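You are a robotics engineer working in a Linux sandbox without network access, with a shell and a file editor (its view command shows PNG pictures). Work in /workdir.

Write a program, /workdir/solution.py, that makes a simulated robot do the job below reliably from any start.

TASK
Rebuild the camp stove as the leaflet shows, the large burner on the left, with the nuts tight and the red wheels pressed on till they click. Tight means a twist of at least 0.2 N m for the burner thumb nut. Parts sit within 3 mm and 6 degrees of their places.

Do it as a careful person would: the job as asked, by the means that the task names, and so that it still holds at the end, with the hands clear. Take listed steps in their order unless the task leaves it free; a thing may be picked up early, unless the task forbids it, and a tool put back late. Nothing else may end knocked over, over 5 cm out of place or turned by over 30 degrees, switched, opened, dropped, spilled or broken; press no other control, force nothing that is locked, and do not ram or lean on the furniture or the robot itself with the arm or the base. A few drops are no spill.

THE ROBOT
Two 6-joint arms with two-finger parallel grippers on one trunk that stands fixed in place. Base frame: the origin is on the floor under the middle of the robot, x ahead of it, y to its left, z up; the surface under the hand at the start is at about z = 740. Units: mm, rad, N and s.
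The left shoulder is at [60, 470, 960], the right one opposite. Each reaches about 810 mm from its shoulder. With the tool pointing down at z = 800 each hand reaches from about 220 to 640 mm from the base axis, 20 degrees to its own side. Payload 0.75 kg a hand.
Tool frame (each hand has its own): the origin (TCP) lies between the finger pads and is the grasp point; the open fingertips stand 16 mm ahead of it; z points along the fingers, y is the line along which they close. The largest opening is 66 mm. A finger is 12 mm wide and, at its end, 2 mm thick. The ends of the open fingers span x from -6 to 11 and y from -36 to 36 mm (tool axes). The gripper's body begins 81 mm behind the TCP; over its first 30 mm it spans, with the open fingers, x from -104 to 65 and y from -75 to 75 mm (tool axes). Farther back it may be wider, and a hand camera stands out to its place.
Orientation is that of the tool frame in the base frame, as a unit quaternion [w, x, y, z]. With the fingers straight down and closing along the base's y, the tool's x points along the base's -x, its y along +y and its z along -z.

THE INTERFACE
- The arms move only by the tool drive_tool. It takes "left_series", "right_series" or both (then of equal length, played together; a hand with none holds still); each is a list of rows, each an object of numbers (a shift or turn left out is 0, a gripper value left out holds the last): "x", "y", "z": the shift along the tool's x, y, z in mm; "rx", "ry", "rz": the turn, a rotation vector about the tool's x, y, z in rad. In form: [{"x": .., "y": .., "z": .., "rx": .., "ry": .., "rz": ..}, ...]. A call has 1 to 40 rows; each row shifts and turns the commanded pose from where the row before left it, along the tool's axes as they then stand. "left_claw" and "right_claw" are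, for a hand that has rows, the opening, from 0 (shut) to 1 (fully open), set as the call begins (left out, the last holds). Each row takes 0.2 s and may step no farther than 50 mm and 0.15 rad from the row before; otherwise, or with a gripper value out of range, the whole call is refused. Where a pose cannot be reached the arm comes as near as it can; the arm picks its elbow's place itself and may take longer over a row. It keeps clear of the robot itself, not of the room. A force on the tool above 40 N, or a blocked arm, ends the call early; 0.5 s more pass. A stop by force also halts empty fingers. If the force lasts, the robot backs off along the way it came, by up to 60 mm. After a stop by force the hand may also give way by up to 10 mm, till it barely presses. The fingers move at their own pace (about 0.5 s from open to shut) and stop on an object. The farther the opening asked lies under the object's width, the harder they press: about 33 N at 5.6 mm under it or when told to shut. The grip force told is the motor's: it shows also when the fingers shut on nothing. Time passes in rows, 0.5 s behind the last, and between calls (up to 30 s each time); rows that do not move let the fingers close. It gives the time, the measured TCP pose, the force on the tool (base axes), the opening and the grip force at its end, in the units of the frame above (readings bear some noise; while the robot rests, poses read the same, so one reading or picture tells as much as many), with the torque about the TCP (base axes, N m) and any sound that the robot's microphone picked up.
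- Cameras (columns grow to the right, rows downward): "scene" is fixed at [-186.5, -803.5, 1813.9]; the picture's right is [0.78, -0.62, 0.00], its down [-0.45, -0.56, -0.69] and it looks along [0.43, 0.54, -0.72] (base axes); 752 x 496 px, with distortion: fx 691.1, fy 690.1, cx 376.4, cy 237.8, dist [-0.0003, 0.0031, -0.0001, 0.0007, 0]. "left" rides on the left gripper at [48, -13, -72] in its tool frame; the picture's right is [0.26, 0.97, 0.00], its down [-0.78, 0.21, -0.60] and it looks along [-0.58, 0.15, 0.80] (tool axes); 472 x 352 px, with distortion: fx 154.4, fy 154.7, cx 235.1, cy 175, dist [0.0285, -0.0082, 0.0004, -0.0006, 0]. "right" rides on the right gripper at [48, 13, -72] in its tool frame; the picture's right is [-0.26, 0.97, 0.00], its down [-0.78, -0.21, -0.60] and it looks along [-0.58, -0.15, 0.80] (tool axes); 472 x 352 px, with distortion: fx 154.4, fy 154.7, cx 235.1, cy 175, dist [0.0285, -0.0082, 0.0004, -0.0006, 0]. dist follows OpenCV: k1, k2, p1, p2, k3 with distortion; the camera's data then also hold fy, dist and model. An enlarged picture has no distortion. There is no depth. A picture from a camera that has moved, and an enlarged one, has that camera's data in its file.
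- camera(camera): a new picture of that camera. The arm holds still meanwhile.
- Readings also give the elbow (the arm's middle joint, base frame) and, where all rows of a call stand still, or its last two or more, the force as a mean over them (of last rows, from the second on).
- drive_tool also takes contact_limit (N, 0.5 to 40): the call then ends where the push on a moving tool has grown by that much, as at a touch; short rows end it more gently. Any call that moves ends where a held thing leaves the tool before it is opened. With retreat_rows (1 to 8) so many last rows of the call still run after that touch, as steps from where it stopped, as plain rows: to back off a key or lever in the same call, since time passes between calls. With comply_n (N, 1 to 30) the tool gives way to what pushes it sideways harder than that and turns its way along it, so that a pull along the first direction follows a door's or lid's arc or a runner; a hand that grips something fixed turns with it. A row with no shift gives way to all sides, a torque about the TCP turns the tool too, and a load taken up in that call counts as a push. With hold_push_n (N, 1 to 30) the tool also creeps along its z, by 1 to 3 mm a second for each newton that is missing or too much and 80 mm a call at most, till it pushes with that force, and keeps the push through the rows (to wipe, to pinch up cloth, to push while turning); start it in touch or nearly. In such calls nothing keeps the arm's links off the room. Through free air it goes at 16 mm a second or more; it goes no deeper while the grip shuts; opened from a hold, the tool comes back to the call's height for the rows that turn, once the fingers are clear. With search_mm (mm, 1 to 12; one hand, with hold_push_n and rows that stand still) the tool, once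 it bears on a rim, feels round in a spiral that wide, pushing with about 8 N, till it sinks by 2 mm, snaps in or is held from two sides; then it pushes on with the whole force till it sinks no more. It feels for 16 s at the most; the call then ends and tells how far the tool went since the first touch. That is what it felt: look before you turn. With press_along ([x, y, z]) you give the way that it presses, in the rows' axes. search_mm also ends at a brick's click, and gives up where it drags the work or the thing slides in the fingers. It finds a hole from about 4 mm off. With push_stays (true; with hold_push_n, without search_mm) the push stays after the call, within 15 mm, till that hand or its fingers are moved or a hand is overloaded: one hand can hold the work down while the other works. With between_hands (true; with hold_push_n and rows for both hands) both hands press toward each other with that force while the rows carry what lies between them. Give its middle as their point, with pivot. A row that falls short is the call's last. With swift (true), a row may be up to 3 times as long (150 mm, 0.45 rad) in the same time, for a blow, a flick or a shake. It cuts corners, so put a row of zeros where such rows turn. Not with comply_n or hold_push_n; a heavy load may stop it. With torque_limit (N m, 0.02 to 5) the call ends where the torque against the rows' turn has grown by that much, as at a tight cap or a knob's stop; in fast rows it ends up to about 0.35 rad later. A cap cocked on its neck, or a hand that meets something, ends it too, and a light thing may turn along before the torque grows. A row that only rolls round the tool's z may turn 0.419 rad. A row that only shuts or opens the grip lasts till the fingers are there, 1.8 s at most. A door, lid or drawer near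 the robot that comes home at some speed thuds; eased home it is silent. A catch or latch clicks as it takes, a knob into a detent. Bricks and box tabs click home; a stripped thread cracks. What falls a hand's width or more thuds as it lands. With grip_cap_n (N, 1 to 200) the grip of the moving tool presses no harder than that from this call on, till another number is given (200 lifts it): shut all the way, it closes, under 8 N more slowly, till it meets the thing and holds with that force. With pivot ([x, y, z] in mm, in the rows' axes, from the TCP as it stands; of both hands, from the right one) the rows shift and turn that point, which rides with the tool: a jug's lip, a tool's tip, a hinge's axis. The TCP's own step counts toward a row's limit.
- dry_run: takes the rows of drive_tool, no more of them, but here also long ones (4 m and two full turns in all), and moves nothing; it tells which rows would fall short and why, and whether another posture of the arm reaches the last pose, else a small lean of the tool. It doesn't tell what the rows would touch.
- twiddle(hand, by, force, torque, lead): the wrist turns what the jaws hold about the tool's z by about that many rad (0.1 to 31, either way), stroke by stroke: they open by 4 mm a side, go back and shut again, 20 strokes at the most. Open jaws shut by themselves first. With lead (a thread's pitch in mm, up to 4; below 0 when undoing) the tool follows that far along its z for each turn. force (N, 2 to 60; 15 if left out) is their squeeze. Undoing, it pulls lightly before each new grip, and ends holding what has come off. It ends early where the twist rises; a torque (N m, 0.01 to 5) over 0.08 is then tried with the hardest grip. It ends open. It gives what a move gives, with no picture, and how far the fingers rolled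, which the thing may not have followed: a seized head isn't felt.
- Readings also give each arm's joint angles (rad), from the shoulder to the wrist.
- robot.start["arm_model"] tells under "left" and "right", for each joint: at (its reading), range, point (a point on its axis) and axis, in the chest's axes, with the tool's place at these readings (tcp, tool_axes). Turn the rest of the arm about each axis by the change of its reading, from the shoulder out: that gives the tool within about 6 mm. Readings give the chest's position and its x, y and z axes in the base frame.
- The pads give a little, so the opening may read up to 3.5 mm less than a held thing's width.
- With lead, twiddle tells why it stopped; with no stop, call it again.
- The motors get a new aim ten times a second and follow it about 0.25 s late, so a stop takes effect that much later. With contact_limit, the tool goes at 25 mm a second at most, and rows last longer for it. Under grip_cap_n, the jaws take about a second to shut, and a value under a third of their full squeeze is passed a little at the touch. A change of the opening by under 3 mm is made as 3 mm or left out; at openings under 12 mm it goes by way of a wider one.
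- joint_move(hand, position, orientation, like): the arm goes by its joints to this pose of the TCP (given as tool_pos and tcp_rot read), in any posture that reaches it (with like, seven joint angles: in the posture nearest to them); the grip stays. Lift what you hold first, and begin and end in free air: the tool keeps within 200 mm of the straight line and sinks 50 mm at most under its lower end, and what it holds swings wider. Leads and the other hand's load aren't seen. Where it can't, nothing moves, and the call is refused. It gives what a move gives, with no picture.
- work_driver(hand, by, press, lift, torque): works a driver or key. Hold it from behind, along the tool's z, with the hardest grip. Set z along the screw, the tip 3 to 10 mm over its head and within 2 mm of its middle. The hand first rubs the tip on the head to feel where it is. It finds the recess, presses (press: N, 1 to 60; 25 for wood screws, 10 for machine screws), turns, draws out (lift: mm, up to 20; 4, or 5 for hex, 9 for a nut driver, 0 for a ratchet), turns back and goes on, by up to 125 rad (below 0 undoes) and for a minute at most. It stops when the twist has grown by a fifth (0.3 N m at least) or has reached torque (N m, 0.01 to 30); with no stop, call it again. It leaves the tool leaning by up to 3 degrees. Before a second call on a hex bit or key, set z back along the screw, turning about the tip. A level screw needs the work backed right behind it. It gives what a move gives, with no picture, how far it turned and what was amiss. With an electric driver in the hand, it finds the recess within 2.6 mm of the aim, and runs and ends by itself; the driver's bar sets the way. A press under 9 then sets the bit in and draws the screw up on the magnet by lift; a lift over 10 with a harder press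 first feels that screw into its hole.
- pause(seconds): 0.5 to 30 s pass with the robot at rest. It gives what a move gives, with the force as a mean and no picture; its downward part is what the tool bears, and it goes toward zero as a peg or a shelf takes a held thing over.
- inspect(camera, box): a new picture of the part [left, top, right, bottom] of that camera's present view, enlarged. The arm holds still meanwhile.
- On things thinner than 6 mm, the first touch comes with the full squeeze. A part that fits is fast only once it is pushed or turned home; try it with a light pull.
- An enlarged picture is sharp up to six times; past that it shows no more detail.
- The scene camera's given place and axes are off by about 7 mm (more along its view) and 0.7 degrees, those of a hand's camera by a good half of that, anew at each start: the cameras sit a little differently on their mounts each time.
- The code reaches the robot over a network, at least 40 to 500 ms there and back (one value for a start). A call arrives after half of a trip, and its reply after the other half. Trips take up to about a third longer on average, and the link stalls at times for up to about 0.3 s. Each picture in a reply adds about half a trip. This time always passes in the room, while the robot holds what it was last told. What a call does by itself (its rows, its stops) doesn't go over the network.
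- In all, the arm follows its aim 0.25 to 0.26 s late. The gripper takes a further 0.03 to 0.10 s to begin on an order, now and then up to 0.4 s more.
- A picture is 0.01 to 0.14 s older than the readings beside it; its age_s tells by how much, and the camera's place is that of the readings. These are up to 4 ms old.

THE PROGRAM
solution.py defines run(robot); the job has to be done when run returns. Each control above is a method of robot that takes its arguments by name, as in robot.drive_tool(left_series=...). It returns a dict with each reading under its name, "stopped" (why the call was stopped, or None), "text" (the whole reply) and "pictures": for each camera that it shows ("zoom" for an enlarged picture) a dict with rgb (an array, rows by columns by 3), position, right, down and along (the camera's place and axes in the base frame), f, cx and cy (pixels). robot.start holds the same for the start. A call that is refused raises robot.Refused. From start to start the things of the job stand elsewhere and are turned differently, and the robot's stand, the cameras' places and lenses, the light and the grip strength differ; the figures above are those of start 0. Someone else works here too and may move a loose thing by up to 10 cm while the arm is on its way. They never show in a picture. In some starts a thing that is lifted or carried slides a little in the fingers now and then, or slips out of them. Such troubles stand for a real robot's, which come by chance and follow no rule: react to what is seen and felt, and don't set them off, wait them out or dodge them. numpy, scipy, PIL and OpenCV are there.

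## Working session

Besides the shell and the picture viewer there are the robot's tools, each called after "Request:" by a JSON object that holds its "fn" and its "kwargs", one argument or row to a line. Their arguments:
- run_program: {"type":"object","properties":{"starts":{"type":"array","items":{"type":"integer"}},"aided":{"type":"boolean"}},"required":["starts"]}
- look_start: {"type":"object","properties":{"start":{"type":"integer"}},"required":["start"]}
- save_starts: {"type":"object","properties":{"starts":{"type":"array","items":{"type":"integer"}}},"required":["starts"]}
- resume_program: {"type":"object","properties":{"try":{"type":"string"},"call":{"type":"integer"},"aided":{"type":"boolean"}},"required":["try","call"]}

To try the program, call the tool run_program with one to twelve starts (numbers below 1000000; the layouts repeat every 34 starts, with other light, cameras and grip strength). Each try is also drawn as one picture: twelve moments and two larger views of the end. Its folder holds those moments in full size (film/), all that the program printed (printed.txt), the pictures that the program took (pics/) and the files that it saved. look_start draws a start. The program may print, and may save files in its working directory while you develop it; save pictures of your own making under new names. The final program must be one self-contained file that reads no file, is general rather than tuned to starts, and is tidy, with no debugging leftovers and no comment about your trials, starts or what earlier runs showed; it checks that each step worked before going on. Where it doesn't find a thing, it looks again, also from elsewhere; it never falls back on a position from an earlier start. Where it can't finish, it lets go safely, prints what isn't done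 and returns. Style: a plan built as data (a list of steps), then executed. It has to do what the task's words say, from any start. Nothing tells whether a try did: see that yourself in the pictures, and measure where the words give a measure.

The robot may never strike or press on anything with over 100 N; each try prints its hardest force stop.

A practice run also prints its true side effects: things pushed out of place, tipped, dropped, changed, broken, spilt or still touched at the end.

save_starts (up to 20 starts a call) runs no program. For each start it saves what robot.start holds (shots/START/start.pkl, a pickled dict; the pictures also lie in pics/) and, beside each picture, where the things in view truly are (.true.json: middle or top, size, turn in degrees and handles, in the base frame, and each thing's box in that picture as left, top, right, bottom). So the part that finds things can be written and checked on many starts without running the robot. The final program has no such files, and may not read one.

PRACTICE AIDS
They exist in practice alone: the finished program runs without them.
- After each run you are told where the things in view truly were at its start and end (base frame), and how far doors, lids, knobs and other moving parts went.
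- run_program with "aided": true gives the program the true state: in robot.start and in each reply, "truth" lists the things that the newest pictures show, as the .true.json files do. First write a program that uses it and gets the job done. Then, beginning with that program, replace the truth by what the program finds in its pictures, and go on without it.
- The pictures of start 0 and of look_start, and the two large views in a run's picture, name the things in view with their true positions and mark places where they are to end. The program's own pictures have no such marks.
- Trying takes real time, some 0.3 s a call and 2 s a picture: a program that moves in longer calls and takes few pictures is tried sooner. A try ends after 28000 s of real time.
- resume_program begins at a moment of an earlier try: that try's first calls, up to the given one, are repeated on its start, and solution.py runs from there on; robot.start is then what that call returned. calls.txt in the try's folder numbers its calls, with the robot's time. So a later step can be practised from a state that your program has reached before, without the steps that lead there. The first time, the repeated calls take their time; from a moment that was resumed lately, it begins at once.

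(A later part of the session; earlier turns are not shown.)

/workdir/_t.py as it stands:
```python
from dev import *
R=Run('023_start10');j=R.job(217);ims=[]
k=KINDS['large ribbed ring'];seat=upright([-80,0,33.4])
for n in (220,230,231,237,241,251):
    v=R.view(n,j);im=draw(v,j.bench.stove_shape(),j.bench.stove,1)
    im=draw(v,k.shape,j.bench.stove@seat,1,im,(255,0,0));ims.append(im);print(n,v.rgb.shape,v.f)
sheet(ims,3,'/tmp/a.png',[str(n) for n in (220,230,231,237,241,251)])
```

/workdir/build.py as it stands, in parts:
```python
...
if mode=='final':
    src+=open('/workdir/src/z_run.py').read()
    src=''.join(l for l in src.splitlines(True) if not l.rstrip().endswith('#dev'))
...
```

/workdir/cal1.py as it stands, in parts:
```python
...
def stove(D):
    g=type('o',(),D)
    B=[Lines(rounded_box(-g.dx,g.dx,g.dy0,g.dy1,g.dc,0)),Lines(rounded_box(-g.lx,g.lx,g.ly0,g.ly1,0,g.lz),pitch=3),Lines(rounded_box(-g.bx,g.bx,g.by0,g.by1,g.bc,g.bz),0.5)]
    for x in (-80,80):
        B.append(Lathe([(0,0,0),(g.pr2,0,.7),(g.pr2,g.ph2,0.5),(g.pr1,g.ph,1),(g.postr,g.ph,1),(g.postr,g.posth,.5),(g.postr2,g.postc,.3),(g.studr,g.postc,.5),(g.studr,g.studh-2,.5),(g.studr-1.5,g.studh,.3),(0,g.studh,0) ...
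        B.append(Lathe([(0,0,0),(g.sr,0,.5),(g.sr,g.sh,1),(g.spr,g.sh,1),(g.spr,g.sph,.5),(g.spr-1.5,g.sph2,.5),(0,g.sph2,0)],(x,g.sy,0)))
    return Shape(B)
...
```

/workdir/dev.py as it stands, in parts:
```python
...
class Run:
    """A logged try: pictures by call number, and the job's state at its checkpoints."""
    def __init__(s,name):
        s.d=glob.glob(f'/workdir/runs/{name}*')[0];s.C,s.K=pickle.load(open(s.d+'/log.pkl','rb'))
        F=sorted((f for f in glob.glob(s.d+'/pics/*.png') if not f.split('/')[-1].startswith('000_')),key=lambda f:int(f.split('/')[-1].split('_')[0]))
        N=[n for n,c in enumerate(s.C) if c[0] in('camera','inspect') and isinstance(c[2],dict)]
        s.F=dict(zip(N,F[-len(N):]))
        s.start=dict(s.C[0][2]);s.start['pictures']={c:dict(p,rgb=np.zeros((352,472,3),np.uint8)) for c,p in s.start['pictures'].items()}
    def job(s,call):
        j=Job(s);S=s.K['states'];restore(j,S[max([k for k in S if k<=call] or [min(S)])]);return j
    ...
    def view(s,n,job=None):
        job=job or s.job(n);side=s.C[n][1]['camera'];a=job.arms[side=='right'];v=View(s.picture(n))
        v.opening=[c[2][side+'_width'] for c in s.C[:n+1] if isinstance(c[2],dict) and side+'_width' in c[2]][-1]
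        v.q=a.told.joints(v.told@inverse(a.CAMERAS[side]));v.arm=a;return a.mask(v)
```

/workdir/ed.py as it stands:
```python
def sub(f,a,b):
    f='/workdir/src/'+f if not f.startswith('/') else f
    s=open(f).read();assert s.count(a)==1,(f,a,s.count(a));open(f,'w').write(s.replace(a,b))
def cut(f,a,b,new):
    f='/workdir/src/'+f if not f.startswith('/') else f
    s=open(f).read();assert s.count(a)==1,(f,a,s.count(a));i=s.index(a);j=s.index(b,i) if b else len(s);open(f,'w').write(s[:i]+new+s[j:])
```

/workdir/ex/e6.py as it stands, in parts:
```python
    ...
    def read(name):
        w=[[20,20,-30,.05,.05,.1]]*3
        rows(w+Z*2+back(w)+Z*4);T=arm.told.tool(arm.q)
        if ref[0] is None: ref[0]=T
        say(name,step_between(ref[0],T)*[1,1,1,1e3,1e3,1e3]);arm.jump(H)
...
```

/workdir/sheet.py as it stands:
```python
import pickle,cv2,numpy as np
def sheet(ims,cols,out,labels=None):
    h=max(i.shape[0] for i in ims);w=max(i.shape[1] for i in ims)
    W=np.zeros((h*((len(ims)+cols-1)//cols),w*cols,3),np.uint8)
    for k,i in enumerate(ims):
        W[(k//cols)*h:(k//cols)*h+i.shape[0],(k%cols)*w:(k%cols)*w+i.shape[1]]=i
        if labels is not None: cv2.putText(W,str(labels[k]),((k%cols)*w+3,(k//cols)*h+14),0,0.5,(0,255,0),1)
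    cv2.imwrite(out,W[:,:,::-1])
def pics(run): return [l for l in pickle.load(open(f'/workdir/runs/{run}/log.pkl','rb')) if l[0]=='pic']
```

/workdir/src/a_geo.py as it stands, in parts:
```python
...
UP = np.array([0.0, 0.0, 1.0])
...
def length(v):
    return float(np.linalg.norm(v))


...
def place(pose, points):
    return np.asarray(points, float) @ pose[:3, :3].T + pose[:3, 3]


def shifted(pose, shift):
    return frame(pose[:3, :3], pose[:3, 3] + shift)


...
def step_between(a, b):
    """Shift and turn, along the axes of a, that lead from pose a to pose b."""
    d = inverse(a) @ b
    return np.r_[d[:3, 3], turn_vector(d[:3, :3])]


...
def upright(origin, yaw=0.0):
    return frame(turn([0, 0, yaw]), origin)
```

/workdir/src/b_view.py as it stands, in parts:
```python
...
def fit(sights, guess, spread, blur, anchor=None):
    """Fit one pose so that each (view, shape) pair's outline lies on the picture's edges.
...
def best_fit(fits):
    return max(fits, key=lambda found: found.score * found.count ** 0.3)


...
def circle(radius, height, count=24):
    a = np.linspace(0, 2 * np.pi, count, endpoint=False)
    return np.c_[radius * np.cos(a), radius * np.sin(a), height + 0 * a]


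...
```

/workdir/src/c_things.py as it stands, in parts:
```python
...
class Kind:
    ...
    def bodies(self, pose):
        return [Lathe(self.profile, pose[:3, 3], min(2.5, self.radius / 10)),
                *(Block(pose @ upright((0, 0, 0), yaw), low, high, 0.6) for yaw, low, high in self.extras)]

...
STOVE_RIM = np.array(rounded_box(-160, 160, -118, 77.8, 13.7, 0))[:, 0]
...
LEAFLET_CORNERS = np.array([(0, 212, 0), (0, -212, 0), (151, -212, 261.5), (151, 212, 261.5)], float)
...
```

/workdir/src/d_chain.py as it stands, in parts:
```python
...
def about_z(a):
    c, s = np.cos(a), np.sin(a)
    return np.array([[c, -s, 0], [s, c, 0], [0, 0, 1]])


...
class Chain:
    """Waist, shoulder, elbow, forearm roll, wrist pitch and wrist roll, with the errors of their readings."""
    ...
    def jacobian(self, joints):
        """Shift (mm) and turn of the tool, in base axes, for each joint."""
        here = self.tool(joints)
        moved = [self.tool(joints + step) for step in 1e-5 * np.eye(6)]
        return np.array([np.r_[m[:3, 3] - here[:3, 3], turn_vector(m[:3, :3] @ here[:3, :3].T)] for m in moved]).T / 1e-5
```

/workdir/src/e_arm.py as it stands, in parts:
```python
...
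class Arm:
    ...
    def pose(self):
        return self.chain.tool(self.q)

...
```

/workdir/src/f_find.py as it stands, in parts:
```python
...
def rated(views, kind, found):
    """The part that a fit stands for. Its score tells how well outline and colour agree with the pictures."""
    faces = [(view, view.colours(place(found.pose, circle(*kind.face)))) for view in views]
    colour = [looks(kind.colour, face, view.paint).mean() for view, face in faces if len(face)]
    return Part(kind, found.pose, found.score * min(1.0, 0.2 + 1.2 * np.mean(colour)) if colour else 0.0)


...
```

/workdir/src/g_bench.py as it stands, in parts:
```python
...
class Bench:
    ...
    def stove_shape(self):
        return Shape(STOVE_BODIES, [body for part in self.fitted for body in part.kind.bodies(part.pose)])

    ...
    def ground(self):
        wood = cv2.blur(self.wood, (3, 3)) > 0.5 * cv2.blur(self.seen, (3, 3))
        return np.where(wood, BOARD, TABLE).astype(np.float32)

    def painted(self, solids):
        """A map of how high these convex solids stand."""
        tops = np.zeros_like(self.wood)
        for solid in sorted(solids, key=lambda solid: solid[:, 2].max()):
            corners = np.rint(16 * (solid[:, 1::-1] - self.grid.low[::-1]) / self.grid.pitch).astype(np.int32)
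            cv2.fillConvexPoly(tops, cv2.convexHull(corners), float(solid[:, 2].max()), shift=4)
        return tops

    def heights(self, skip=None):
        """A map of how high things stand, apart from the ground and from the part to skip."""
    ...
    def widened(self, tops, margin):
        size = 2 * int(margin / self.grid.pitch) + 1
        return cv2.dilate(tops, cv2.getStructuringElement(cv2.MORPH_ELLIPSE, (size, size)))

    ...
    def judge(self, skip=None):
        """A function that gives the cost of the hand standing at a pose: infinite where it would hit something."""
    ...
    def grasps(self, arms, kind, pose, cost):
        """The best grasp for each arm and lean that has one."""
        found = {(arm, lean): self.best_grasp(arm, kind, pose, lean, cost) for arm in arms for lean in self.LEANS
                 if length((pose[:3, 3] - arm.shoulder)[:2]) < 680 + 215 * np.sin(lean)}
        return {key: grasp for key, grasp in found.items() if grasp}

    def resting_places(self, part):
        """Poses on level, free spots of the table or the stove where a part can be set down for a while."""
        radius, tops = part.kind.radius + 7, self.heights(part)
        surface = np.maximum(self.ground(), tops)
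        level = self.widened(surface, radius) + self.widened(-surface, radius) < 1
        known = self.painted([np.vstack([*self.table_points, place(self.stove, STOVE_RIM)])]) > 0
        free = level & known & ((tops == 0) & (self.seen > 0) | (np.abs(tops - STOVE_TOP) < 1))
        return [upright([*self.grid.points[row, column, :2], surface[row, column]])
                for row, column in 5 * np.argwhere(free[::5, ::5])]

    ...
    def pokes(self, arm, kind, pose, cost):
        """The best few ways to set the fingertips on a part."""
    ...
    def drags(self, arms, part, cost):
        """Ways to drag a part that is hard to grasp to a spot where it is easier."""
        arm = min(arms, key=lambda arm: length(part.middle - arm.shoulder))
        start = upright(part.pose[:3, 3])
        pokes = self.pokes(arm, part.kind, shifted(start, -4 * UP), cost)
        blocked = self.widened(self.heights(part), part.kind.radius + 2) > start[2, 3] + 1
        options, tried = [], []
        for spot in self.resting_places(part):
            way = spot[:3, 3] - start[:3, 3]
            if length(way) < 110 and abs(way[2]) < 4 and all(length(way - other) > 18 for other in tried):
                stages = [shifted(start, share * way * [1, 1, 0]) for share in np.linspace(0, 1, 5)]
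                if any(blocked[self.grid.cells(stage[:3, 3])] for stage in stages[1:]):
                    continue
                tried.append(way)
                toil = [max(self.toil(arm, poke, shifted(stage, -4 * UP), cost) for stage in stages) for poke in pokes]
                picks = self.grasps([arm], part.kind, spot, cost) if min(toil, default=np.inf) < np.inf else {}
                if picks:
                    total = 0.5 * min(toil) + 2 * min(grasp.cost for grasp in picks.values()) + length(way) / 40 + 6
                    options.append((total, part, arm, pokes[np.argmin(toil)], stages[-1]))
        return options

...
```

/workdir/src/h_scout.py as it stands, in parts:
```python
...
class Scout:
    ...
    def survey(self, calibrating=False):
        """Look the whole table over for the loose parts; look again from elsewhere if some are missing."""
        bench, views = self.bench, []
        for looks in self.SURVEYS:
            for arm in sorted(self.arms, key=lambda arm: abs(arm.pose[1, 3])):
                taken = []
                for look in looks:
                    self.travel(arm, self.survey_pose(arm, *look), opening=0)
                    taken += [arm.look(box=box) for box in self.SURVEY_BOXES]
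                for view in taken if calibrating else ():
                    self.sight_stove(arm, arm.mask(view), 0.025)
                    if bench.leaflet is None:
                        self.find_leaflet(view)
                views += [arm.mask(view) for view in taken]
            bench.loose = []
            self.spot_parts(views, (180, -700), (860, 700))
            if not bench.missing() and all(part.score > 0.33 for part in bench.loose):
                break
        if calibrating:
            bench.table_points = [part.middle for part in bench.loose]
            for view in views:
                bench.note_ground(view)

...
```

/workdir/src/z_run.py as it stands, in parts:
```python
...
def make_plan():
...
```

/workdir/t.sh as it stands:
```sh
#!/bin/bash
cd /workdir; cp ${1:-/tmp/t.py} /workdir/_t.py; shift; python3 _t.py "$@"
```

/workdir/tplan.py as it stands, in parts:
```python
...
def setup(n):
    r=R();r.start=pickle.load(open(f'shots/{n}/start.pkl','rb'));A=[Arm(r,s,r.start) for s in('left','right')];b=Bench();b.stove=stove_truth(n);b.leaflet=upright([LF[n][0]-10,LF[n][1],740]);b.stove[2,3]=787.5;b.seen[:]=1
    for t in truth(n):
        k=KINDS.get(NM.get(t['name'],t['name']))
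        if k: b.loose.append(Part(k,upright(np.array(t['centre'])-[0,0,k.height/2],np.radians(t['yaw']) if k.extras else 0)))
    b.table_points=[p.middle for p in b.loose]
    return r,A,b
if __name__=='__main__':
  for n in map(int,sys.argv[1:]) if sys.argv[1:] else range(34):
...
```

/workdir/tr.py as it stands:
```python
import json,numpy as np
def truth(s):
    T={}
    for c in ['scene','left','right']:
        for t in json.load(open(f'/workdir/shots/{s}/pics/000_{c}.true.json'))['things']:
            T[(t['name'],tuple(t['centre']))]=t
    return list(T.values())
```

View /tmp/a.png

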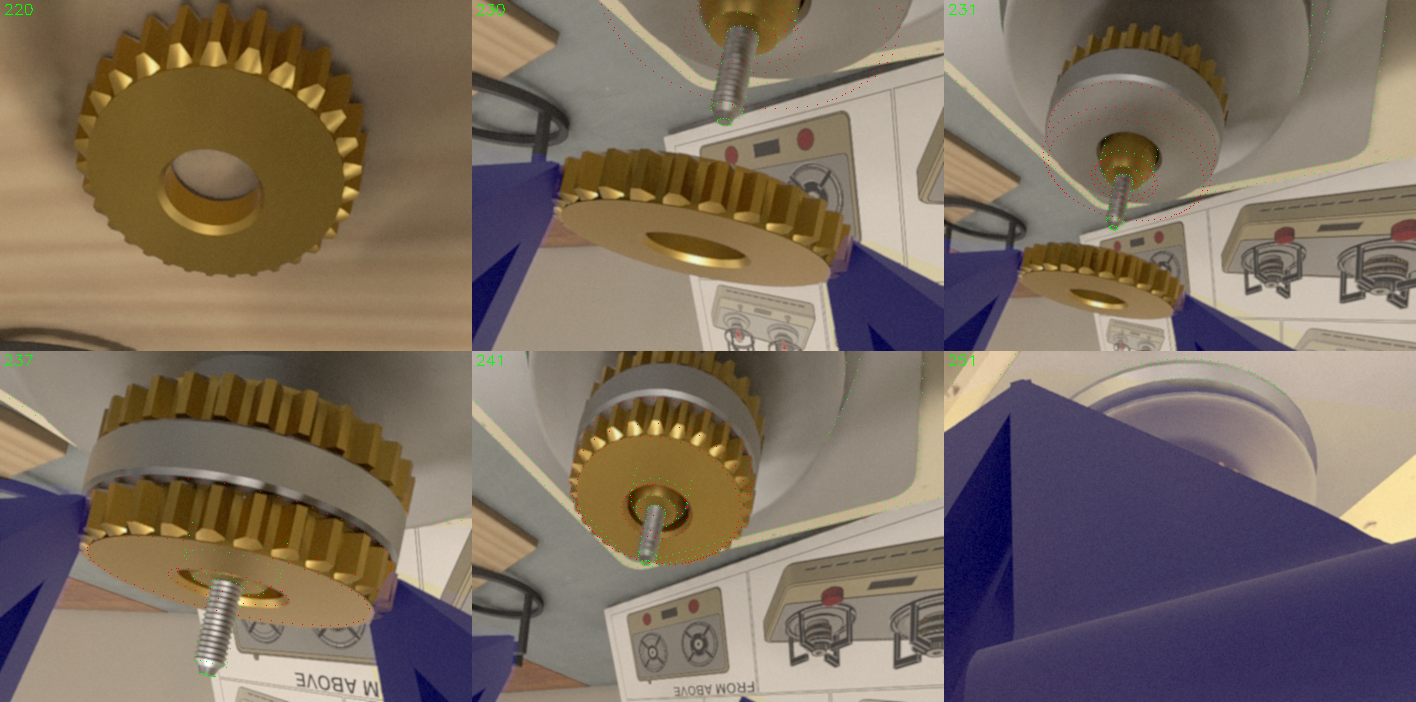

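```bash
cd /workdir; grep "fetch\|in hand\|gripped\|down\|lowered\|arrived\|on seat\|local\|close" runs/023_start10/printed.txt | cut -c1-150 | head -70; echo; head -60 runs/023_start11/printed.txt | cut -c1-170
```

```text
[71 147s] fetch large dish left Grasp 0.80 [596.92 196.62 754.23] direct
[73 162s]   close look large dish 0.72 [597.91 196.62 754.74] [0.99 0.   0.51] 0.63
[79 172s]   down [ 1.79 -0.56  0.74] [-5.4  1.6  4. ]
[80 174s]   gripped 32.20 33.20 [ 2.7  -0.96  0.79]
[84 183s]   in hand 0.47 219 [ 1.15  0.1   0.18  0.21  0.32 -0.  ] 32.20
[85 183s]   local stove 0.75 185 [-0.4  -0.66 -0.14 -0.12  0.06 -0.09]
[90 193s]   lowered [ 1.68 -0.31  1.4 ] [-3.6  2.9  2.2] 32.20
[91 193s]   in hand 0.37 218 [-0.02 -0.05  0.16 -0.06 -0.21 -0.  ] 32.20
[91 193s]   arrived [ 1.63 -0.33  1.56]
[95 199s]   local stove 0.76 167 [-0.47 -0.48 -0.12 -0.12  0.17 -0.1 ]
[95 199s]   on seat large dish 0.48 [-0.17 -0.34 -0.05  0.01 -0.78  0.01]
[95 199s] fetch small dish right Grasp 0.42 [ 600.72 -206.45  752.16] direct
[98 213s]   close look small dish 0.64 [ 601.05 -206.29  752.79] [0.34 0.16 0.62] 12.89
[101 219s]   down [-0.16 -0.12  1.59] [-0.2  0.3  3.2]
[102 221s]   down [ 0.01 -0.24 -0.61] [-15.9  -6.9   3.4]
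[103 222s]   gripped 32.20 33.20 [ 0.57  0.3  -0.81]
[107 229s]   in hand 0.59 229 [ 1.41 -0.18 -0.95 -0.36 -0.9   0.  ] 32.20
[108 229s]   local stove 0.74 318 [ 0.06 -0.15  0.08 -0.12  0.04  0.03]
[113 240s]   lowered [ 0.22 -0.12 -0.09] [0.9 2.3 4.3] 32.20
[114 240s]   in hand 0.42 228 [-0.09  0.05  0.01  0.16  0.48 -0.  ] 32.20
[114 240s]   arrived [ 0.13 -0.16 -0.09]
[118 246s]   local stove 0.69 283 [ 0.13 -0.48  0.51 -0.11  0.12 -0.03]
[118 246s]   on seat small dish 0.45 [ 0.05  0.57  0.02  0.53 -0.56 -0.  ]
[118 246s] fetch large ribbed ring left Grasp 0.80 [434.54 183.43 752.34] direct
[121 260s]   close look large ribbed ring 0.72 [435.83 184.27 753.12] [1.29 0.84 0.78] 0.24
[125 267s]   down [ 1.34  0.33 -0.49] [-5.5  3.4  5. ]
[126 269s]   gripped 54.90 54 [ 2.27 -0.17 -0.47]
[130 279s]   in hand 0.67 159 [ 0.85 -0.07 -0.57 -0.12  0.09  0.  ] 54.90
[131 279s]   local stove 0.72 243 [-0.37 -0.6  -0.57 -0.14  0.18 -0.  ]
[136 289s]   lowered [-0.2  -0.26  3.05] [-2.5  2.6  3.5] 54.90
[137 291s]   lowered [ 0.24 -0.43  2.45] [-12.4  10.4   4. ] 54.90
[138 291s]   in hand 0.44 168 [ 0.72  0.08  0.04  0.23 -6.07 -0.  ] 54.90
[138 291s]   arrived [ 0.84 -0.84  2.49]
[142 296s]   local stove 0.73 192 [-0.4  -0.27 -0.44 -0.13  0.22 -0.02]
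[142 296s]   on seat large ribbed ring 0.36 [-0.16 -0.28  0.25  0.18 -0.39  0.  ]
[142 296s] fetch small ribbed ring right Grasp 0.30 [ 493.91 -215.96  751.8 ] direct
[145 309s]   close look small ribbed ring 0.62 [ 493.76 -216.35  753.55] [-0.15 -0.39  1.74] 0.55
[148 315s]   down [-0.83 -0.26  0.16] [-2.5 -0.8  3.7]
[149 317s]   gripped 39.90 40 [ 1.07 -0.83  0.16]
[153 324s]   in hand 0.56 179 [ 1.08  0.01 -1.25 -0.23 -0.51  0.  ] 39.90
[154 324s]   local stove 0.76 546 [ 0.25 -0.3   0.48  0.03  0.05  0.06]
[157 332s]   lowered [1.1  0.17 2.01] [-2.6 -2.3  2.7] 39.80
[158 333s]   lowered [1.23 0.42 1.52] [3.1 3.1 7.2] 39.80
[159 333s]   in hand 0.35 183 [ 0.59 -0.28 -0.72 -0.92 -0.41  0.  ] 39.80
[159 333s]   arrived [1.84 0.68 0.81]
[163 339s]   local stove 0.76 325 [ 0.15 -0.29  0.25 -0.22  0.1   0.03]
[163 339s]   on seat small ribbed ring 0.37 [-0.59 -0.38  0.43  0.69  0.75  0.  ]
[163 339s] fetch large plain ring left Grasp 0.80 [396.79 277.76 751.95] direct
[166 353s]   close look large plain ring 0.59 [397.34 278.11 751.68] [ 0.55  0.34 -0.27] 0.45
[169 359s]   down [ 0.02 -1.47  0.92] [-4.8  5.3  8.7]
[170 360s]   gripped 54.90 56 [ 0.8  -1.95  0.85]
[174 370s]   in hand 0.65 151 [ 0.81  0.4   0.38  0.04 -0.17 -0.  ] 54.90
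[175 370s]   local stove 0.70 236 [-0.15 -0.56 -0.47 -0.13  0.18 -0.01]
[179 379s]   lowered [ 1.47 -1.2   6.31] [ 2.5 -1.4  4.1] 54.70
[180 379s]   in hand 0.55 154 [ 0.11  0.02  0.08  0.17 -2.3  -0.01] 54.70
[180 379s]   arrived [ 1.56 -1.25  6.39]
[183 383s]   in hand 0.65 153 [-0.14 -0.03  0.01 -0.06  0.1  -0.  ] 54.70
[184 383s]   local stove 0.68 221 [-0.33 -0.63 -0.22 -0.11  0.12 -0.08]
[189 393s]   lowered [ 1.56 -0.98  2.29] [ 3.3 -2.9  3.5] 54.70
[190 395s]   lowered [ 1.67 -0.99 -0.22] [ 5.3 -4.2  4.6] 54.70
[191 395s]   in hand 0.52 151 [-0.14 -0.04  0.05 -0.04  0.53 -0.  ] 54.70
[191 395s]   arrived [ 1.53 -0.93 -0.18]
[195 400s]   local stove 0.79 168 [-0.93  0.03 -0.17 -0.14  0.17  0.03]
[195 400s]   on seat large plain ring 0.45 [-0.04 -0.37 -0.6  -0.34 -0.45  0.  ]
[195 400s] fetch small plain ring right Grasp 0.30 [ 293.98 -461.86  743.8 ] direct
[198 414s]   close look small plain ring 0.75 [ 294.43 -460.47  742.88] [ 0.45  1.39 -0.92] 0.13
[202 421s]   down [ 0.85 -0.4   0.83] [-5.1 -0.3  4.5]
[203 423s]   gripped 40.40 42 [ 1.59 -0.1   0.93]
[207 433s]   in hand 0.61 172 [-0.77 -0.22  0.87 -0.11  0.54 -0.  ] 40.30
[208 433s]   local stove 0.76 516 [-0.15 -0.22  0.48  0.06  0.08  0.03]

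[0 0s] STEP find the stove and its parts
[5 6s] stove 0.73 1488 [517.51  19.57 792.39] -1.58
[5 6s] leaflet 0.94 180 [753.45  11.54 740.1 ] 0.01
[24 44s] fingers left 0.91 [-2.82 -3.8  -0.73]
[24 44s]   sighting left 0.77 1405 [-11.11  17.39  -2.68] [0.07]
[24 44s]   sighting left 0.72 1318 [ 0.74 -0.43  0.11] [0.47 0.58]
[24 44s]   sighting left 0.75 1041 [-0.5   1.59  0.07] [0.33 0.68 0.57]
[24 44s]   sighting left 0.69 1107 [ 0.28 -0.14  0.35] [0.56 0.61 0.75 0.82]
[24 44s]   sighting left 0.65 1306 [ 0.39 -0.45 -0.66] [0.64 0.56 0.72 0.87 0.72]
[24 44s]   sighting left 0.70 1414 [ 0.26 -0.38  0.2 ] [0.57 0.58 0.74 0.96 0.86 0.79]
[24 44s]   sighting left 0.78 842 [-0.17  0.04  0.08] [0.46 0.55 0.63 1.05 0.92 0.78 0.62]
[44 86s] fingers right 0.93 [-0.4  -0.7   1.88]
[44 86s]   sighting right 0.82 1353 [ 2.45 14.84 -1.27] [0.04]
[44 86s]   sighting right 0.76 1289 [0.53 2.01 0.16] [0.58 0.58]
[44 86s]   sighting right 0.77 1222 [-0.24 -0.84  0.19] [0.3  0.68 0.47]
[44 86s]   sighting right 0.66 1012 [ 0.61 -0.4  -0.91] [0.23 0.67 0.57 0.81]
[44 86s]   sighting right 0.74 1050 [-0.04  0.21  0.22] [0.31 0.64 0.59 0.82 0.3 ]
[44 86s]   sighting right 0.76 1462 [0.06 0.23 0.09] [0.37 0.69 0.64 0.68 0.34 0.72]
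[44 86s]   sighting right 0.82 482 [-0.26  0.04  0.41] [0.33 0.63 0.59 0.74 0.38 0.75 0.47]
[56 102s]   sighting right 0.81 751 [-0.07 -0.05  0.51] [0.35 0.62 0.57 0.75 0.37 0.73 0.45 0.35]
[56 102s]   sighting right 0.85 1020 [ 0.22 -0.22  0.18] [0.28 0.6  0.5  0.8  0.41 0.78 0.45 0.38 0.67]
[56 102s]   sighting right 0.81 359 [ 0.03 -0.5   1.12] [0.26 0.56 0.49 0.83 0.5  0.75 0.45 0.41 0.63 0.63]
[56 102s]   sighting right 0.79 433 [ 0.42 -0.57  0.89] [0.28 0.57 0.48 0.87 0.52 0.72 0.46 0.4  0.65 0.6  0.56]
[69 121s]   sighting left 0.80 718 [-0.22  0.21  0.1 ] [0.44 0.55 0.63 1.07 0.96 0.75 0.59 0.28]
[69 121s]   sighting left 0.82 890 [ 0.05 -0.28  0.19] [0.47 0.55 0.63 1.06 0.97 0.74 0.6  0.38 0.49]
[69 121s]   sighting left 0.81 390 [ 0.03 -0.15  0.25] [0.47 0.55 0.62 1.06 0.97 0.74 0.6  0.41 0.46 0.24]
[69 121s]   sighting left 0.74 513 [ 0.26 -0.12 -0.08] [0.5  0.58 0.65 0.99 1.   0.74 0.65 0.44 0.44 0.25 0.88]
[69 121s]   sighting left 0.77 483 [-1.19  0.08  0.31] [0.52 0.63 0.65 1.01 1.07 0.7  0.68 0.42 0.42 0.27 0.85 0.71]
[69 121s]   part small dish [ 672.55 -104.27  746.16] 0.65 0.76
[69 121s]   part large dish [521.72 446.15 754.94] 0.75 0.73
[69 121s]   part pan support [ 674.07 -344.55  778.49] 5.39 0.70
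[69 121s]   part large plain ring [384.   255.5  751.83] 0.27 0.77
[69 121s]   part pan support [673.8 413.5 778.8] 5.32 0.68
[69 121s]   part small plain ring [ 303.79 -313.98  744.08] 1.81 0.77
[69 121s]   part small ribbed ring [ 432.9  -343.88  751.71] 3.65 0.77
[69 121s]   part small plate [ 532.65 -461.94  744.61] 1.29 0.75
[69 121s]   part large ribbed ring [467.49 336.2  752.33] 0.92 0.68
[69 121s]   part small ribbed ring [ 510.92 -180.41  752.07] 1.05 0.70
[69 121s]   part red wheel [309.77 416.84 748.63] 3.31 0.72
[69 121s]   part thumb nut [ 514.71 -358.26  754.29] 0.22 0.74
[69 121s]   part red wheel [ 390.45 -423.39  751.21] 13.27 0.71
[69 121s]   part large plate [378.41 482.27 744.89] 1.93 0.62
[69 121s]   part thumb nut [384.53 417.33 754.52] 5.44 0.69
[69 121s]   part large ribbed ring [543.77 260.19 752.06] 1.03 0.55
[69 121s] checkpoint 1
[69 121s] STEP fit the large dish as layer 1
[69 121s]    transfer cost 1.95
[69 121s] fetch large dish left Grasp 0.15 [521.72 446.15 754.94] direct
[71 132s]   close look large dish 0.71 [522.33 447.01 754.86] [ 0.61  0.86 -0.09] 1.18
[74 138s]   down [-0.05 -0.37  0.54] [0.1 0.  3.1]
[75 139s]   gripped 32.60 33.20 [ 0.19 -0.19  0.22]
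[79 146s]   in hand 0.48 251 [ 1.94  0.36 -1.7   2.25 -1.48  0.  ] 32.60
[80 146s]   local stove 0.78 261 [-0.22  0.17  0.17  0.07 -0.06  0.04]
[85 155s]   lowered [ 0.58 -1.16  3.52] [ 4.  -2.1  3.1] 32.60
[86 157s]   lowered [ 0.64 -1.16  3.13] [-1.4  1.1  2.2] 32.60
[87 157s]   in hand 0.51 249 [-1.63 -0.31  1.43 -2.25  1.34 -0.  ] 32.60
[87 157s]   arrived [-0.78 -0.28  4.54]
[90 161s]   in hand 0.48 250 [ 1.72  0.37 -1.34  2.27 -1.65  0.  ] 32.60
[91 161s]   local stove 0.78 275 [-0.24  0.01  0.11  0.08 -0.06  0.05]
[93 166s]   lowered [ 0.86 -1.13  3.55] [ 3.9 -2.9  2.5] 32.60
```

```bash
cd /workdir; cat > /tmp/t.py <<'E'
from dev import *
R=Run('023_start11');j=R.job(108);b=j.bench
p=[p for p in b.loose if p.kind.name=='small dish'][0];cost=b.judge(p);a=j.arms[1]
print(p.pose[:3,3],b.stove[:3,3],b.leaflet[:3,3],a.chain.errors.round(3))
print(len(b.grasps(j.arms,p.kind,p.pose,cost)))
start=upright(p.pose[:3,3])
P=b.pokes(a,p.kind,shifted(start,-4*UP),cost);print([(round(x.cost,1),round(x.lean,2)) for x in P])
S=b.resting_places(p);print([s[:3,3].round().tolist() for s in S if length(s[:3,3]-start[:3,3])<160])
H=np.maximum(b.heights(p),b.ground());im=np.clip((H-735)*4,0,255).astype(np.uint8)[::-1,::-1];im=cv2.applyColorMap(im,cv2.COLORMAP_JET);im[(b.seen==0)[::-1,::-1]]//=2
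cv2.imwrite('/tmp/a.png',cv2.resize(im,None,fx=1.6,fy=1.6,interpolation=cv2.INTER_NEAREST))
E
./t.sh
```

```text
[ 672.49 -104.3   740.16] [520.34  23.5  787.5 ] [753.45  11.54 740.  ] [ -0.01  -0.01   0.     0.04   0.     0.01 -11.62  -0.35  -0.59   0.     0.01  -0.01  -0.79   0.29   0.35  -0.    -0.     0.  ]
0
[(np.float64(6.6), np.float64(0.75)), (np.float64(6.6), np.float64(0.75)), (np.float64(6.7), np.float64(0.75)), (np.float64(6.8), np.float64(0.75)), (np.float64(7.2), np.float64(0.85)), (np.float64(7.4), np.float64(0.9)), (np.float64(12.7), np.float64(0.75)), (np.float64(12.8), np.float64(0.75)), (np.float64(12.9), np.float64(0.8)), (np.float64(12.9), np.float64(0.75))]
[[570.0, -220.0, 748.0], [570.0, -210.0, 748.0], [580.0, -230.0, 748.0], [580.0, -220.0, 748.0], [580.0, -210.0, 748.0], [590.0, -240.0, 748.0], [590.0, -230.0, 748.0], [590.0, -220.0, 748.0], [590.0, -210.0, 748.0], [600.0, -240.0, 748.0], [600.0, -230.0, 748.0], [600.0, -220.0, 748.0], [600.0, -210.0, 748.0], [650.0, -60.0, 740.0], [650.0, -50.0, 740.0], [650.0, -40.0, 740.0], [650.0, -30.0, 740.0], [650.0, -20.0, 740.0], [650.0, -10.0, 740.0], [650.0, 0.0, 740.0], [650.0, 10.0, 740.0], [650.0, 20.0, 740.0], [650.0, 30.0, 740.0], [650.0, 40.0, 740.0], [650.0, 50.0, 740.0], [660.0, -60.0, 740.0], [660.0, -50.0, 740.0], [660.0, -40.0, 740.0], [660.0, -30.0, 740.0], [660.0, -20.0, 740.0], [660.0, -10.0, 740.0], [660.0, 0.0, 740.0], [660.0, 10.0, 740.0], [660.0, 20.0, 740.0], [660.0, 30.0, 740.0], [660.0, 40.0, 740.0], [660.0, 50.0, 740.0], [670.0, -60.0, 740.0], [670.0, -50.0, 740.0], [670.0, -40.0, 740.0], [670.0, -30.0, 740.0], [670.0, -20.0, 740.0], [670.0, -10.0, 740.0], [670.0, 0.0, 740.0], [670.0, 10.0, 740.0], [670.0, 20.0, 740.0], [670.0, 30.0, 740.0], [670.0, 40.0, 740.0], [670.0, 50.0,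 740.0]]
```

View /tmp/a.png

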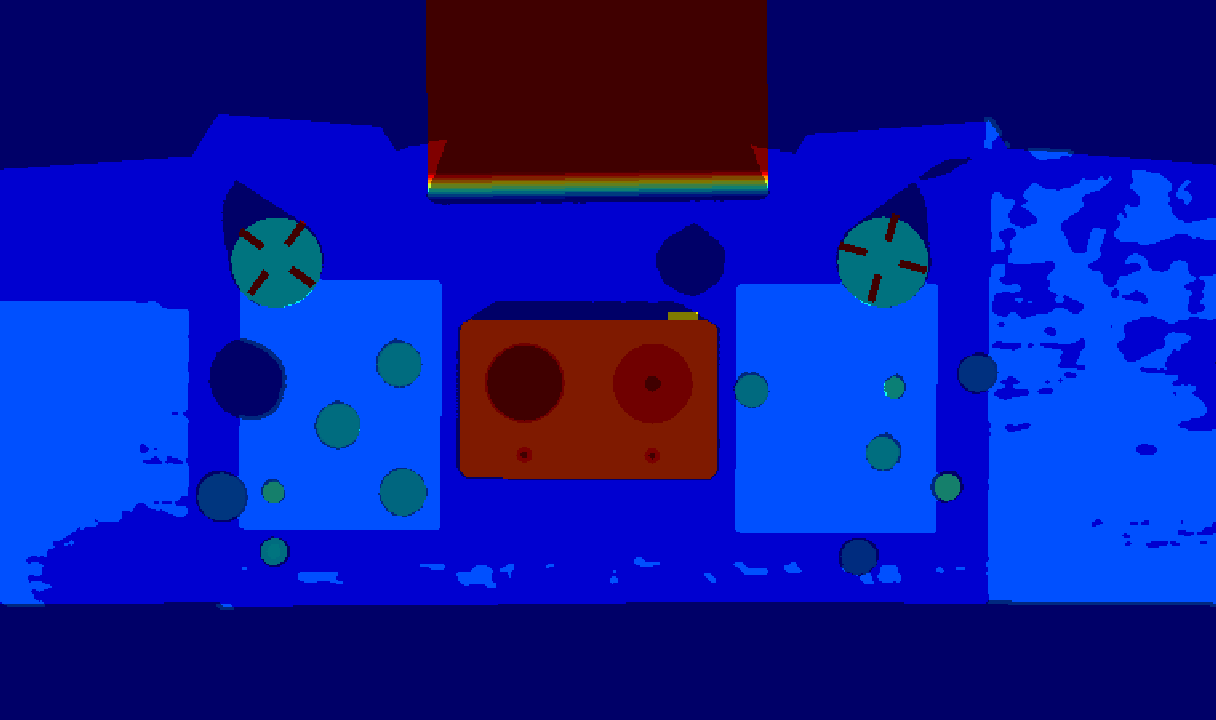

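```bash
cd /workdir; cat > _e.py <<'E'
from ed import *
sub('h_scout.py','''            bench.table_points = [part.middle for part in bench.loose]
''','''            bench.table_points = [part.middle for part in bench.loose] + list(place(bench.stove, STOVE_RIM))
            if bench.leaflet is not None:
                bench.table_points += list(place(bench.leaflet, LEAFLET_CORNERS[:2]))
''')
sub('g_bench.py','known = self.painted([np.vstack([*self.table_points, place(self.stove, STOVE_RIM)])]) > 0','known = self.painted([np.array(self.table_points)]) > 0')
sub('g_bench.py','''        blocked = self.widened(self.heights(part), part.kind.radius + 2) > start[2, 3] + 1
''','''        blocked = self.widened(np.maximum(self.heights(part), self.ground()), part.kind.radius) > start[2, 3] + 4
''')
sub('/workdir/tplan.py','b.table_points=[p.middle for p in b.loose]','b.table_points=[p.middle for p in b.loose]+list(place(b.stove,STOVE_RIM))+list(place(b.leaflet,LEAFLET_CORNERS[:2]))')
E
python3 _e.py; cat > /tmp/t.py <<'E'
from dev import *
R=Run('023_start11');j=R.job(108);b=j.bench
b.table_points+=list(place(b.stove,STOVE_RIM))+list(place(b.leaflet,LEAFLET_CORNERS[:2]))
p=[p for p in b.loose if p.kind.name=='small dish'][0];cost=b.judge(p);a=j.arms[1]
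start=upright(p.pose[:3,3])
t0=time.time()
for o in b.drags(j.arms,p,cost): print(o[0],o[3].lean,o[4][:3,3])
print(time.time()-t0)
S=b.resting_places(p);print([s[:2,3].round().tolist() for s in S if length(s[:3,3]-start[:3,3])<160 and s[1,3]<-100])
E
./t.sh
```

```text
17.210759999788685 0.75 [ 690.   -210.    740.16]
15.3921501556909 0.75 [ 690.   -190.    740.16]
16.239833590316508 0.75 [ 690.   -170.    740.16]
18.746513713105138 0.75 [ 690.   -150.    740.16]
19.34486342361121 0.75 [ 710.   -200.    740.16]
22.176897754651478 0.75 [ 710.   -180.    740.16]
0.7537758350372314
[[570.0, -220.0], [570.0, -210.0], [580.0, -230.0], [580.0, -220.0], [580.0, -210.0], [590.0, -240.0], [590.0, -230.0], [590.0, -220.0], [590.0, -210.0], [600.0, -240.0], [600.0, -230.0], [600.0, -220.0], [600.0, -210.0], [690.0, -240.0], [690.0, -230.0], [690.0, -220.0], [690.0, -210.0], [690.0, -200.0], [690.0, -190.0], [690.0, -180.0], [690.0, -170.0], [690.0, -160.0], [690.0, -150.0], [700.0, -240.0], [700.0, -230.0], [700.0, -220.0], [700.0, -210.0], [700.0, -200.0], [700.0, -190.0], [700.0, -180.0], [700.0, -170.0], [700.0, -160.0], [700.0, -150.0], [700.0, -140.0], [710.0, -240.0], [710.0, -230.0], [710.0, -220.0], [710.0, -210.0], [710.0, -200.0], [710.0, -190.0], [710.0, -180.0], [710.0, -170.0], [710.0, -160.0], [710.0, -150.0], [710.0, -140.0], [720.0, -250.0], [720.0, -240.0], [720.0, -230.0], [730.0, -240.0]]
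```

```bash
cd /workdir; cat > /tmp/t.py <<'E'
from dev import *
import re
exec(open('src/z_run.py').read())
plan=make_plan()
for run_ in ('023_start10','023_start3','023_start11'):
    R=Run(run_);step=None
    for l in open(R.d+'/printed.txt'):
        m=re.match(r'\[(\d+) \d+s\] (.*)',l)
        if not m: continue
        n,t=int(m[1]),m[2]
        if t.startswith('STEP'): step=[s for s in plan if s.text==t[5:]][0];n0=n
        if 'TROUBLE' in t: break
        if 'on seat' in t and not ('nut' in t and n%3):
            j=R.job(n0);v=R.view(n,j);b=j.bench;kind,seat=step.arguments[:2]
            sh=b.stove_shape();sh.screens+=kind.bodies(seat)
            F=[fit([(v,sh)],b.stove,[2.5,2.5,1.5,.006,.006,.008],bl) for bl in (1.2,3)]
            goal=F[0].pose@seat;out=[]
            spread=[3,3,3,.03,.03,.08] if kind.extras else [1,1,3,.03,.03,.03]
            for sp,bl in ((spread,2),([1,1,1,.01,.01,.05],1)):
                f=best_fit([fit([(v,kind.shape)],shifted(goal,z*UP),sp,bl) for z in ((0,3,6) if 'nut' in t else (0,3))]);out+=[f.score,rated([v],kind,f).score,step_between(goal,f.pose)[2]]
            # the next part, which is absent
            i=plan.index(step);neg=''
            if i+2<len(plan):
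                k2,s2=plan[i+2].arguments[:2];f=best_fit([fit([(v,k2.shape)],shifted(F[0].pose@s2,z*UP),spread,2) for z in (0,3)]);neg=np.array([f.score,rated([v],k2,f).score,step_between(F[0].pose@s2,f.pose)[2]])
            print(n,kind.name[:14].ljust(14),*[f'{f.score:.2f} {f.count} {step_between(b.stove,f.pose)[:3].round(1)}' for f in F],np.array(out),neg)
E
./t.sh
```

```text
95 large dish     0.75 268 [-0.4 -0.4 -0.3] 0.75 268 [-0.4 -0.4 -0.3] [0.48 0.48 0.02 0.48 0.48 0.01] [0.12 0.06 3.4 ]
118 small dish     0.61 444 [ 0.1 -0.5  0.6] 0.61 444 [ 0.1 -0.5  0.6] [0.45 0.45 0.   0.45 0.45 0.06] [ 0.17  0.07 -0.29]
142 large ribbed r 0.71 248 [-0.3 -0.3 -0.5] 0.71 248 [-0.3 -0.3 -0.5] [0.35 0.35 0.29 0.36 0.36 0.28] [ 0.19  0.05 -3.52]
163 small ribbed r 0.71 409 [ 0.2 -0.3  0.3] 0.71 409 [ 0.2 -0.3  0.3] [0.37 0.37 0.3  0.36 0.36 0.21] [0.26 0.17 3.55]
195 large plain ri 0.74 237 [-0.8  0.  -0.3] 0.74 237 [-0.8  0.  -0.3] [ 0.45  0.45 -0.54  0.45  0.45 -0.29] [0.14 0.03 0.57]
217 small plain ri 0.70 420 [ 0.3 -0.3  0.4] 0.70 420 [ 0.3 -0.3  0.4] [ 0.6   0.6  -0.12  0.59  0.59 -0.23] [ 0.44  0.09 -1.72]
241 large ribbed r 0.72 181 [-0.2  0.1 -0.3] 0.72 182 [-0.2  0.1 -0.3] [0.46 0.46 0.03 0.46 0.46 0.04] [0.15 0.07 3.98]
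87 large dish     0.76 340 [0.1 0.4 0.3] 0.76 340 [0.1 0.4 0.3] [0.62 0.62 0.26 0.62 0.62 0.13] [ 0.15  0.03 -1.73]
111 small dish     0.82 422 [-0.2  0.2  0.4] 0.82 422 [-0.2  0.2  0.4] [ 0.55  0.55 -0.12  0.54  0.54 -0.24] [0.27 0.05 0.54]
131 large ribbed r 0.73 334 [0.  0.4 0.5] 0.73 334 [0.  0.4 0.5] [0.41 0.41 1.13 0.42 0.42 1.2 ] [0.24 0.12 3.09]
151 small ribbed r 0.82 438 [-0.2  0.1  0.7] 0.82 438 [-0.2  0.1  0.7] [ 0.47  0.47 -0.13  0.47  0.47 -0.07] [ 0.34  0.07 -5.57]
175 large plain ri 0.75 340 [-0.2  0.5  0.4] 0.75 340 [-0.2  0.5  0.4] [ 0.67  0.67  0.02  0.66  0.66 -0.14] [0.46 0.09 2.07]
199 small plain ri 0.83 442 [-0.3 -0.   0.5] 0.83 442 [-0.3 -0.   0.5] [ 0.7   0.7  -0.3   0.7   0.7  -0.55] [0.52 0.1  1.63]
218 large ribbed r 0.77 342 [0.2 0.4 0.3] 0.77 342 [0.2 0.4 0.3] [0.54 0.54 1.06 0.56 0.56 0.78] [ 0.34  0.07 -8.68]
242 small ribbed r 0.82 436 [-0.   0.1  0.6] 0.82 436 [-0.   0.1  0.6] [0.71 0.71 1.05 0.7  0.7  1.03] [0.32 0.06 5.49]
261 large plate    0.78 318 [-0.   0.4  0.4] 0.78 318 [-0.   0.4  0.4] [ 0.69  0.69  0.05  0.7   0.7  -0.38] [ 0.11  0.02 -2.16]
282 small plate    0.86 433 [-0.1  0.   0.6] 0.86 433 [-0.1  0.   0.6] [ 0.68  0.68 -0.77  0.67  0.67 -0.68] [0.15 0.04 3.4 ]
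303 thumb nut      0.78 304 [0.7 0.5 0.2] 0.78 304 [0.7 0.5 0.2] [0.64 0.64 6.02 0.65 0.65 6.14] [ 0.18  0.14 -6.1 ]
339 thumb nut      0.76 281 [0.  0.2 0.1] 0.76 281 [0.  0.2 0.1] [0.62 0.62 4.05 0.63 0.63 3.92] [ 0.13  0.12 -3.15]
390 thumb nut      0.76 275 [-0.6 -0.   0.1] 0.76 275 [-0.6 -0.   0.1] [0.65 0.64 1.16 0.65 0.64 1.31] [ 0.13  0.12 -4.89]
453 thumb nut      0.87 372 [-2.  -0.8  0.4] 0.87 372 [-2.  -0.8  0.4] [0.6  0.55 6.22 0.62 0.57 6.1 ] [ 0.31  0.07 -9.16]
474 thumb nut      0.84 304 [-1.5 -1.   0.5] 0.84 304 [-1.5 -1.   0.5] [0.72 0.72 4.56 0.72 0.72 4.74] [ 0.24  0.07 -6.73]
525 thumb nut      0.84 300 [-0.7 -2.1  0.4] 0.84 300 [-0.7 -2.1  0.4] [0.7  0.7  1.6  0.69 0.69 2.  ] [ 0.26  0.07 -7.15]
636 pan support    0.72 297 [0.3 0.2 0.1] 0.72 297 [0.3 0.2 0.1] [0.59 0.59 0.29 0.59 0.59 0.37] [0.12 0.   2.85]
660 pan support    0.74 353 [-0.1 -0.3  0.5] 0.74 353 [-0.1 -0.3  0.5] [0.66 0.66 0.15 0.66 0.66 0.21] [ 0.05  0.   -0.09]
680 red wheel      0.71 157 [ 0.2 -0.2  0.7] 0.72 157 [ 0.2 -0.2  0.7] [ 0.74  0.74 -0.76  0.73  0.73 -0.73] 
691 red wheel      0.70 147 [0.3 0.1 0.5] 0.70 147 [0.3 0.1 0.5] [ 0.73  0.73 -2.44  0.72  0.72 -2.03] 
711 red wheel      0.82 170 [-0.3 -0.2  0.2] 0.82 170 [-0.3 -0.2  0.2] [ 0.78  0.78 -0.52  0.78  0.78 -0.5 ] 
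722 red wheel      0.82 144 [-0.3 -0.3  0.1] 0.82 144 [-0.3 -0.3  0.1] [ 0.74  0.74 -1.02  0.73  0.73 -0.83] 
108 large dish     0.69 333 [0.2 0.2 0.4] 0.69 333 [0.2 0.2 0.4] [ 0.56  0.56 -0.29  0.56  0.56 -0.31] [0.22 0.06 9.86]
```

```bash
cd /workdir; cat > pm.py <<'E'
from dev import *
import sys
def moves(pat):
    out=[]
    for d in sorted(sum((glob.glob(f'runs/{p}*') for p in pat),[])):
        try: C,K=pickle.load(open(d+'/log.pkl','rb'))
        except Exception: continue
        last={}
        for side,n,cmd,q,tr,le,load,rest in K.get('moves',[]):
            free=K['free'].get(n);p=last.get(side);last[side]=(cmd,q)
            if p is None or free is None: continue
            out.append(dict(run=d[5:],side=side,n=n,e=(cmd-q)*1e3,q=q,tr=tr*1e3,le=le*1e3,load=load,rest=rest,free=free,dq=(q-p[1])*1e3,dc=(cmd-p[0])*1e3,e0=(p[0]-p[1])*1e3))
    return out
def plot(series,file='/tmp/a.png',W=480,H=330,cols=3):
    ims=[];names=[]
    for name,pts in series:
        im=np.full((H,W,3),255,np.uint8);X=np.concatenate([p[0] for p in pts]);Y=np.concatenate([p[1] for p in pts])
        x0,x1=np.percentile(X,[0,100]);y0,y1=np.percentile(Y,[.3,99.7]);f=lambda x,y:(int(40+(x-x0)/(x1-x0+1e-9)*(W-50)),int(H-20-(y-y0)/(y1-y0+1e-9)*(H-45)))
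        for y in np.linspace(y0,y1,6): cv2.line(im,f(x0,y),f(x1,y),(225,225,225));cv2.putText(im,f'{y:.1f}',(0,f(x0,y)[1]),0,.35,(0,0,0))
        for x in np.linspace(x0,x1,5): cv2.putText(im,f'{x:.2f}',(f(x,y0)[0]-20,H-4),0,.35,(0,0,0))
        for x,y,c in pts:
            for a,b in zip(x,y): cv2.circle(im,f(a,b),1,c,-1)
        ims.append(im);names.append(name)
    sheet(ims,cols,file,names)
if __name__=='__main__':
    M=[m for m in moves(sys.argv[1:]) if m['free']]
    Q=np.array([m['q'] for m in M]);E=np.array([m['e'] for m in M]);T=np.array([m['tr'] for m in M]);D=np.array([m['dq'] for m in M]);Rs=np.array([m['rest'] for m in M])
    lever=(np.sin(Q[:,1]+Chain.BEND)+np.sin(Q[:,1]+Q[:,2]))/2;S=[]
    for j in range(6):
        pts=[]
        for sg,c1,c2 in((1,(255,0,0),(255,170,0)),(-1,(0,0,255),(0,190,255))):
            k=(sg*T[:,j]>5)&(Rs>0);pts.append((lever[k&(sg*T[:,j]>40)],E[k&(sg*T[:,j]>40),j],c1));pts.append((lever[k&(sg*T[:,j]<=40)],E[k&(sg*T[:,j]<=40),j],c2))
        S.append((f'j{j}',pts))
    plot(S)
E
python3 pm.py 023
```

```text
(no output)
```

View /tmp/a.png

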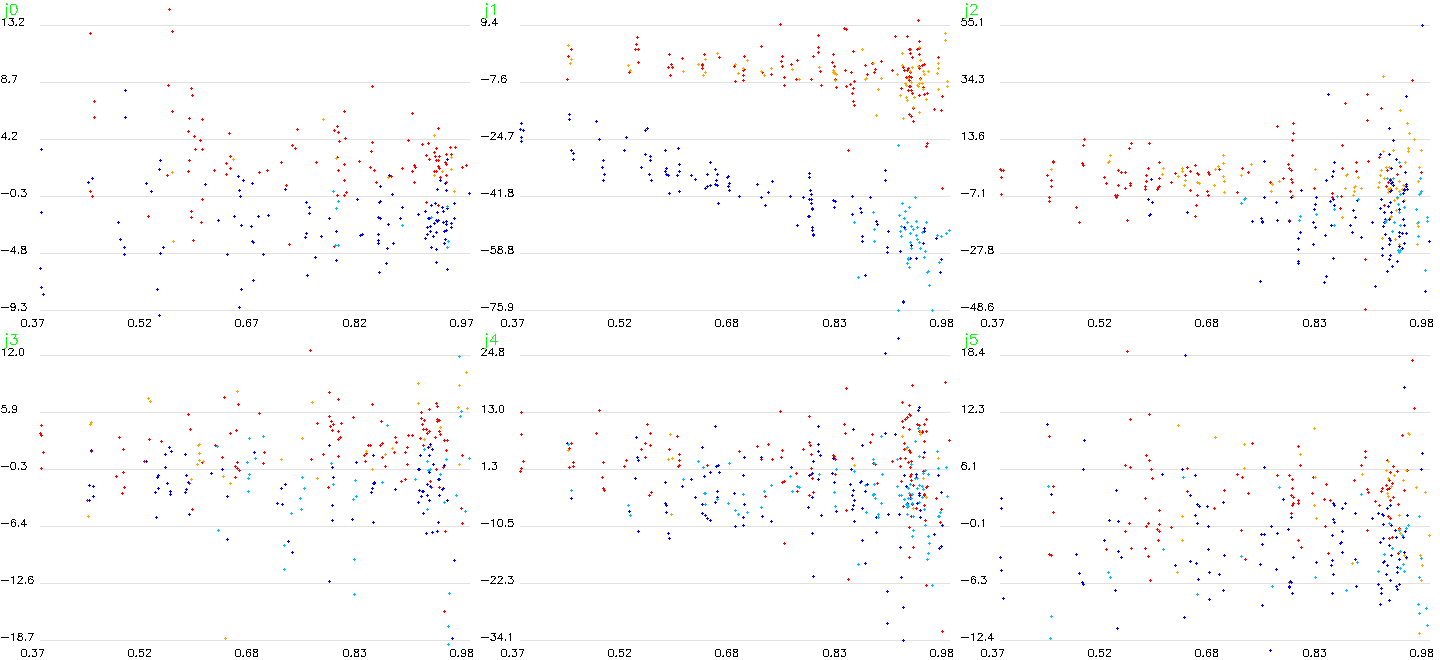

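```bash
cd /workdir; cat > /tmp/t.py <<'E'
from pm import *
S=[]
for run,side in (('023_start3','left'),('023_start3','right'),('023_start10','left')):
    M=[m for m in moves([run]) if m['free'] and m['side']==side and m['rest']]
    ch=Chain([60,470 if side=='left' else -470,960]);P=[];N=[];L=[]
    for m in M:
        q=m['q'];lever=(np.sin(q[1]+Chain.BEND)+np.sin(q[1]+q[2]))/2
        play=np.array([[1.5,8-20*lever,0,2,2,3],[-1.5,-55*lever,-9,-2,-5,-3]])
        if (np.abs(m['tr'][1:3])<5).any(): continue
        r=m['e']-np.where(m['tr']>0,play[0],play[1]);J=ch.jacobian(q)
        d=J[:3]@r/1e3;Rz=about_z(q[0]);P.append(Rz.T@d);N.append(m['n']);L.append(Rz.T@J[:3]@(r-np.where(m['tr']>0,m['le'][0],m['le'][1]))/1e3)
    P=np.array(P);N=np.array(N);L=np.array(L);print(P.std(0),L.std(0))
    S.append((run+side,[(N,P[:,0],(255,0,0)),(N,P[:,1],(0,160,0)),(N,P[:,2],(0,0,255))]))
    S.append((run+side+' after learning',[(N,L[:,0],(255,0,0)),(N,L[:,1],(0,160,0)),(N,L[:,2],(0,0,255))]))
plot(S,W=700,H=280,cols=2)
E
./t.sh
```

```text
[1.   0.77 2.11] [0.98 0.88 1.55]
[0.89 0.88 1.44] [1.18 0.93 1.59]
[1.26 1.29 2.57] [1.27 1.33 2.41]
```

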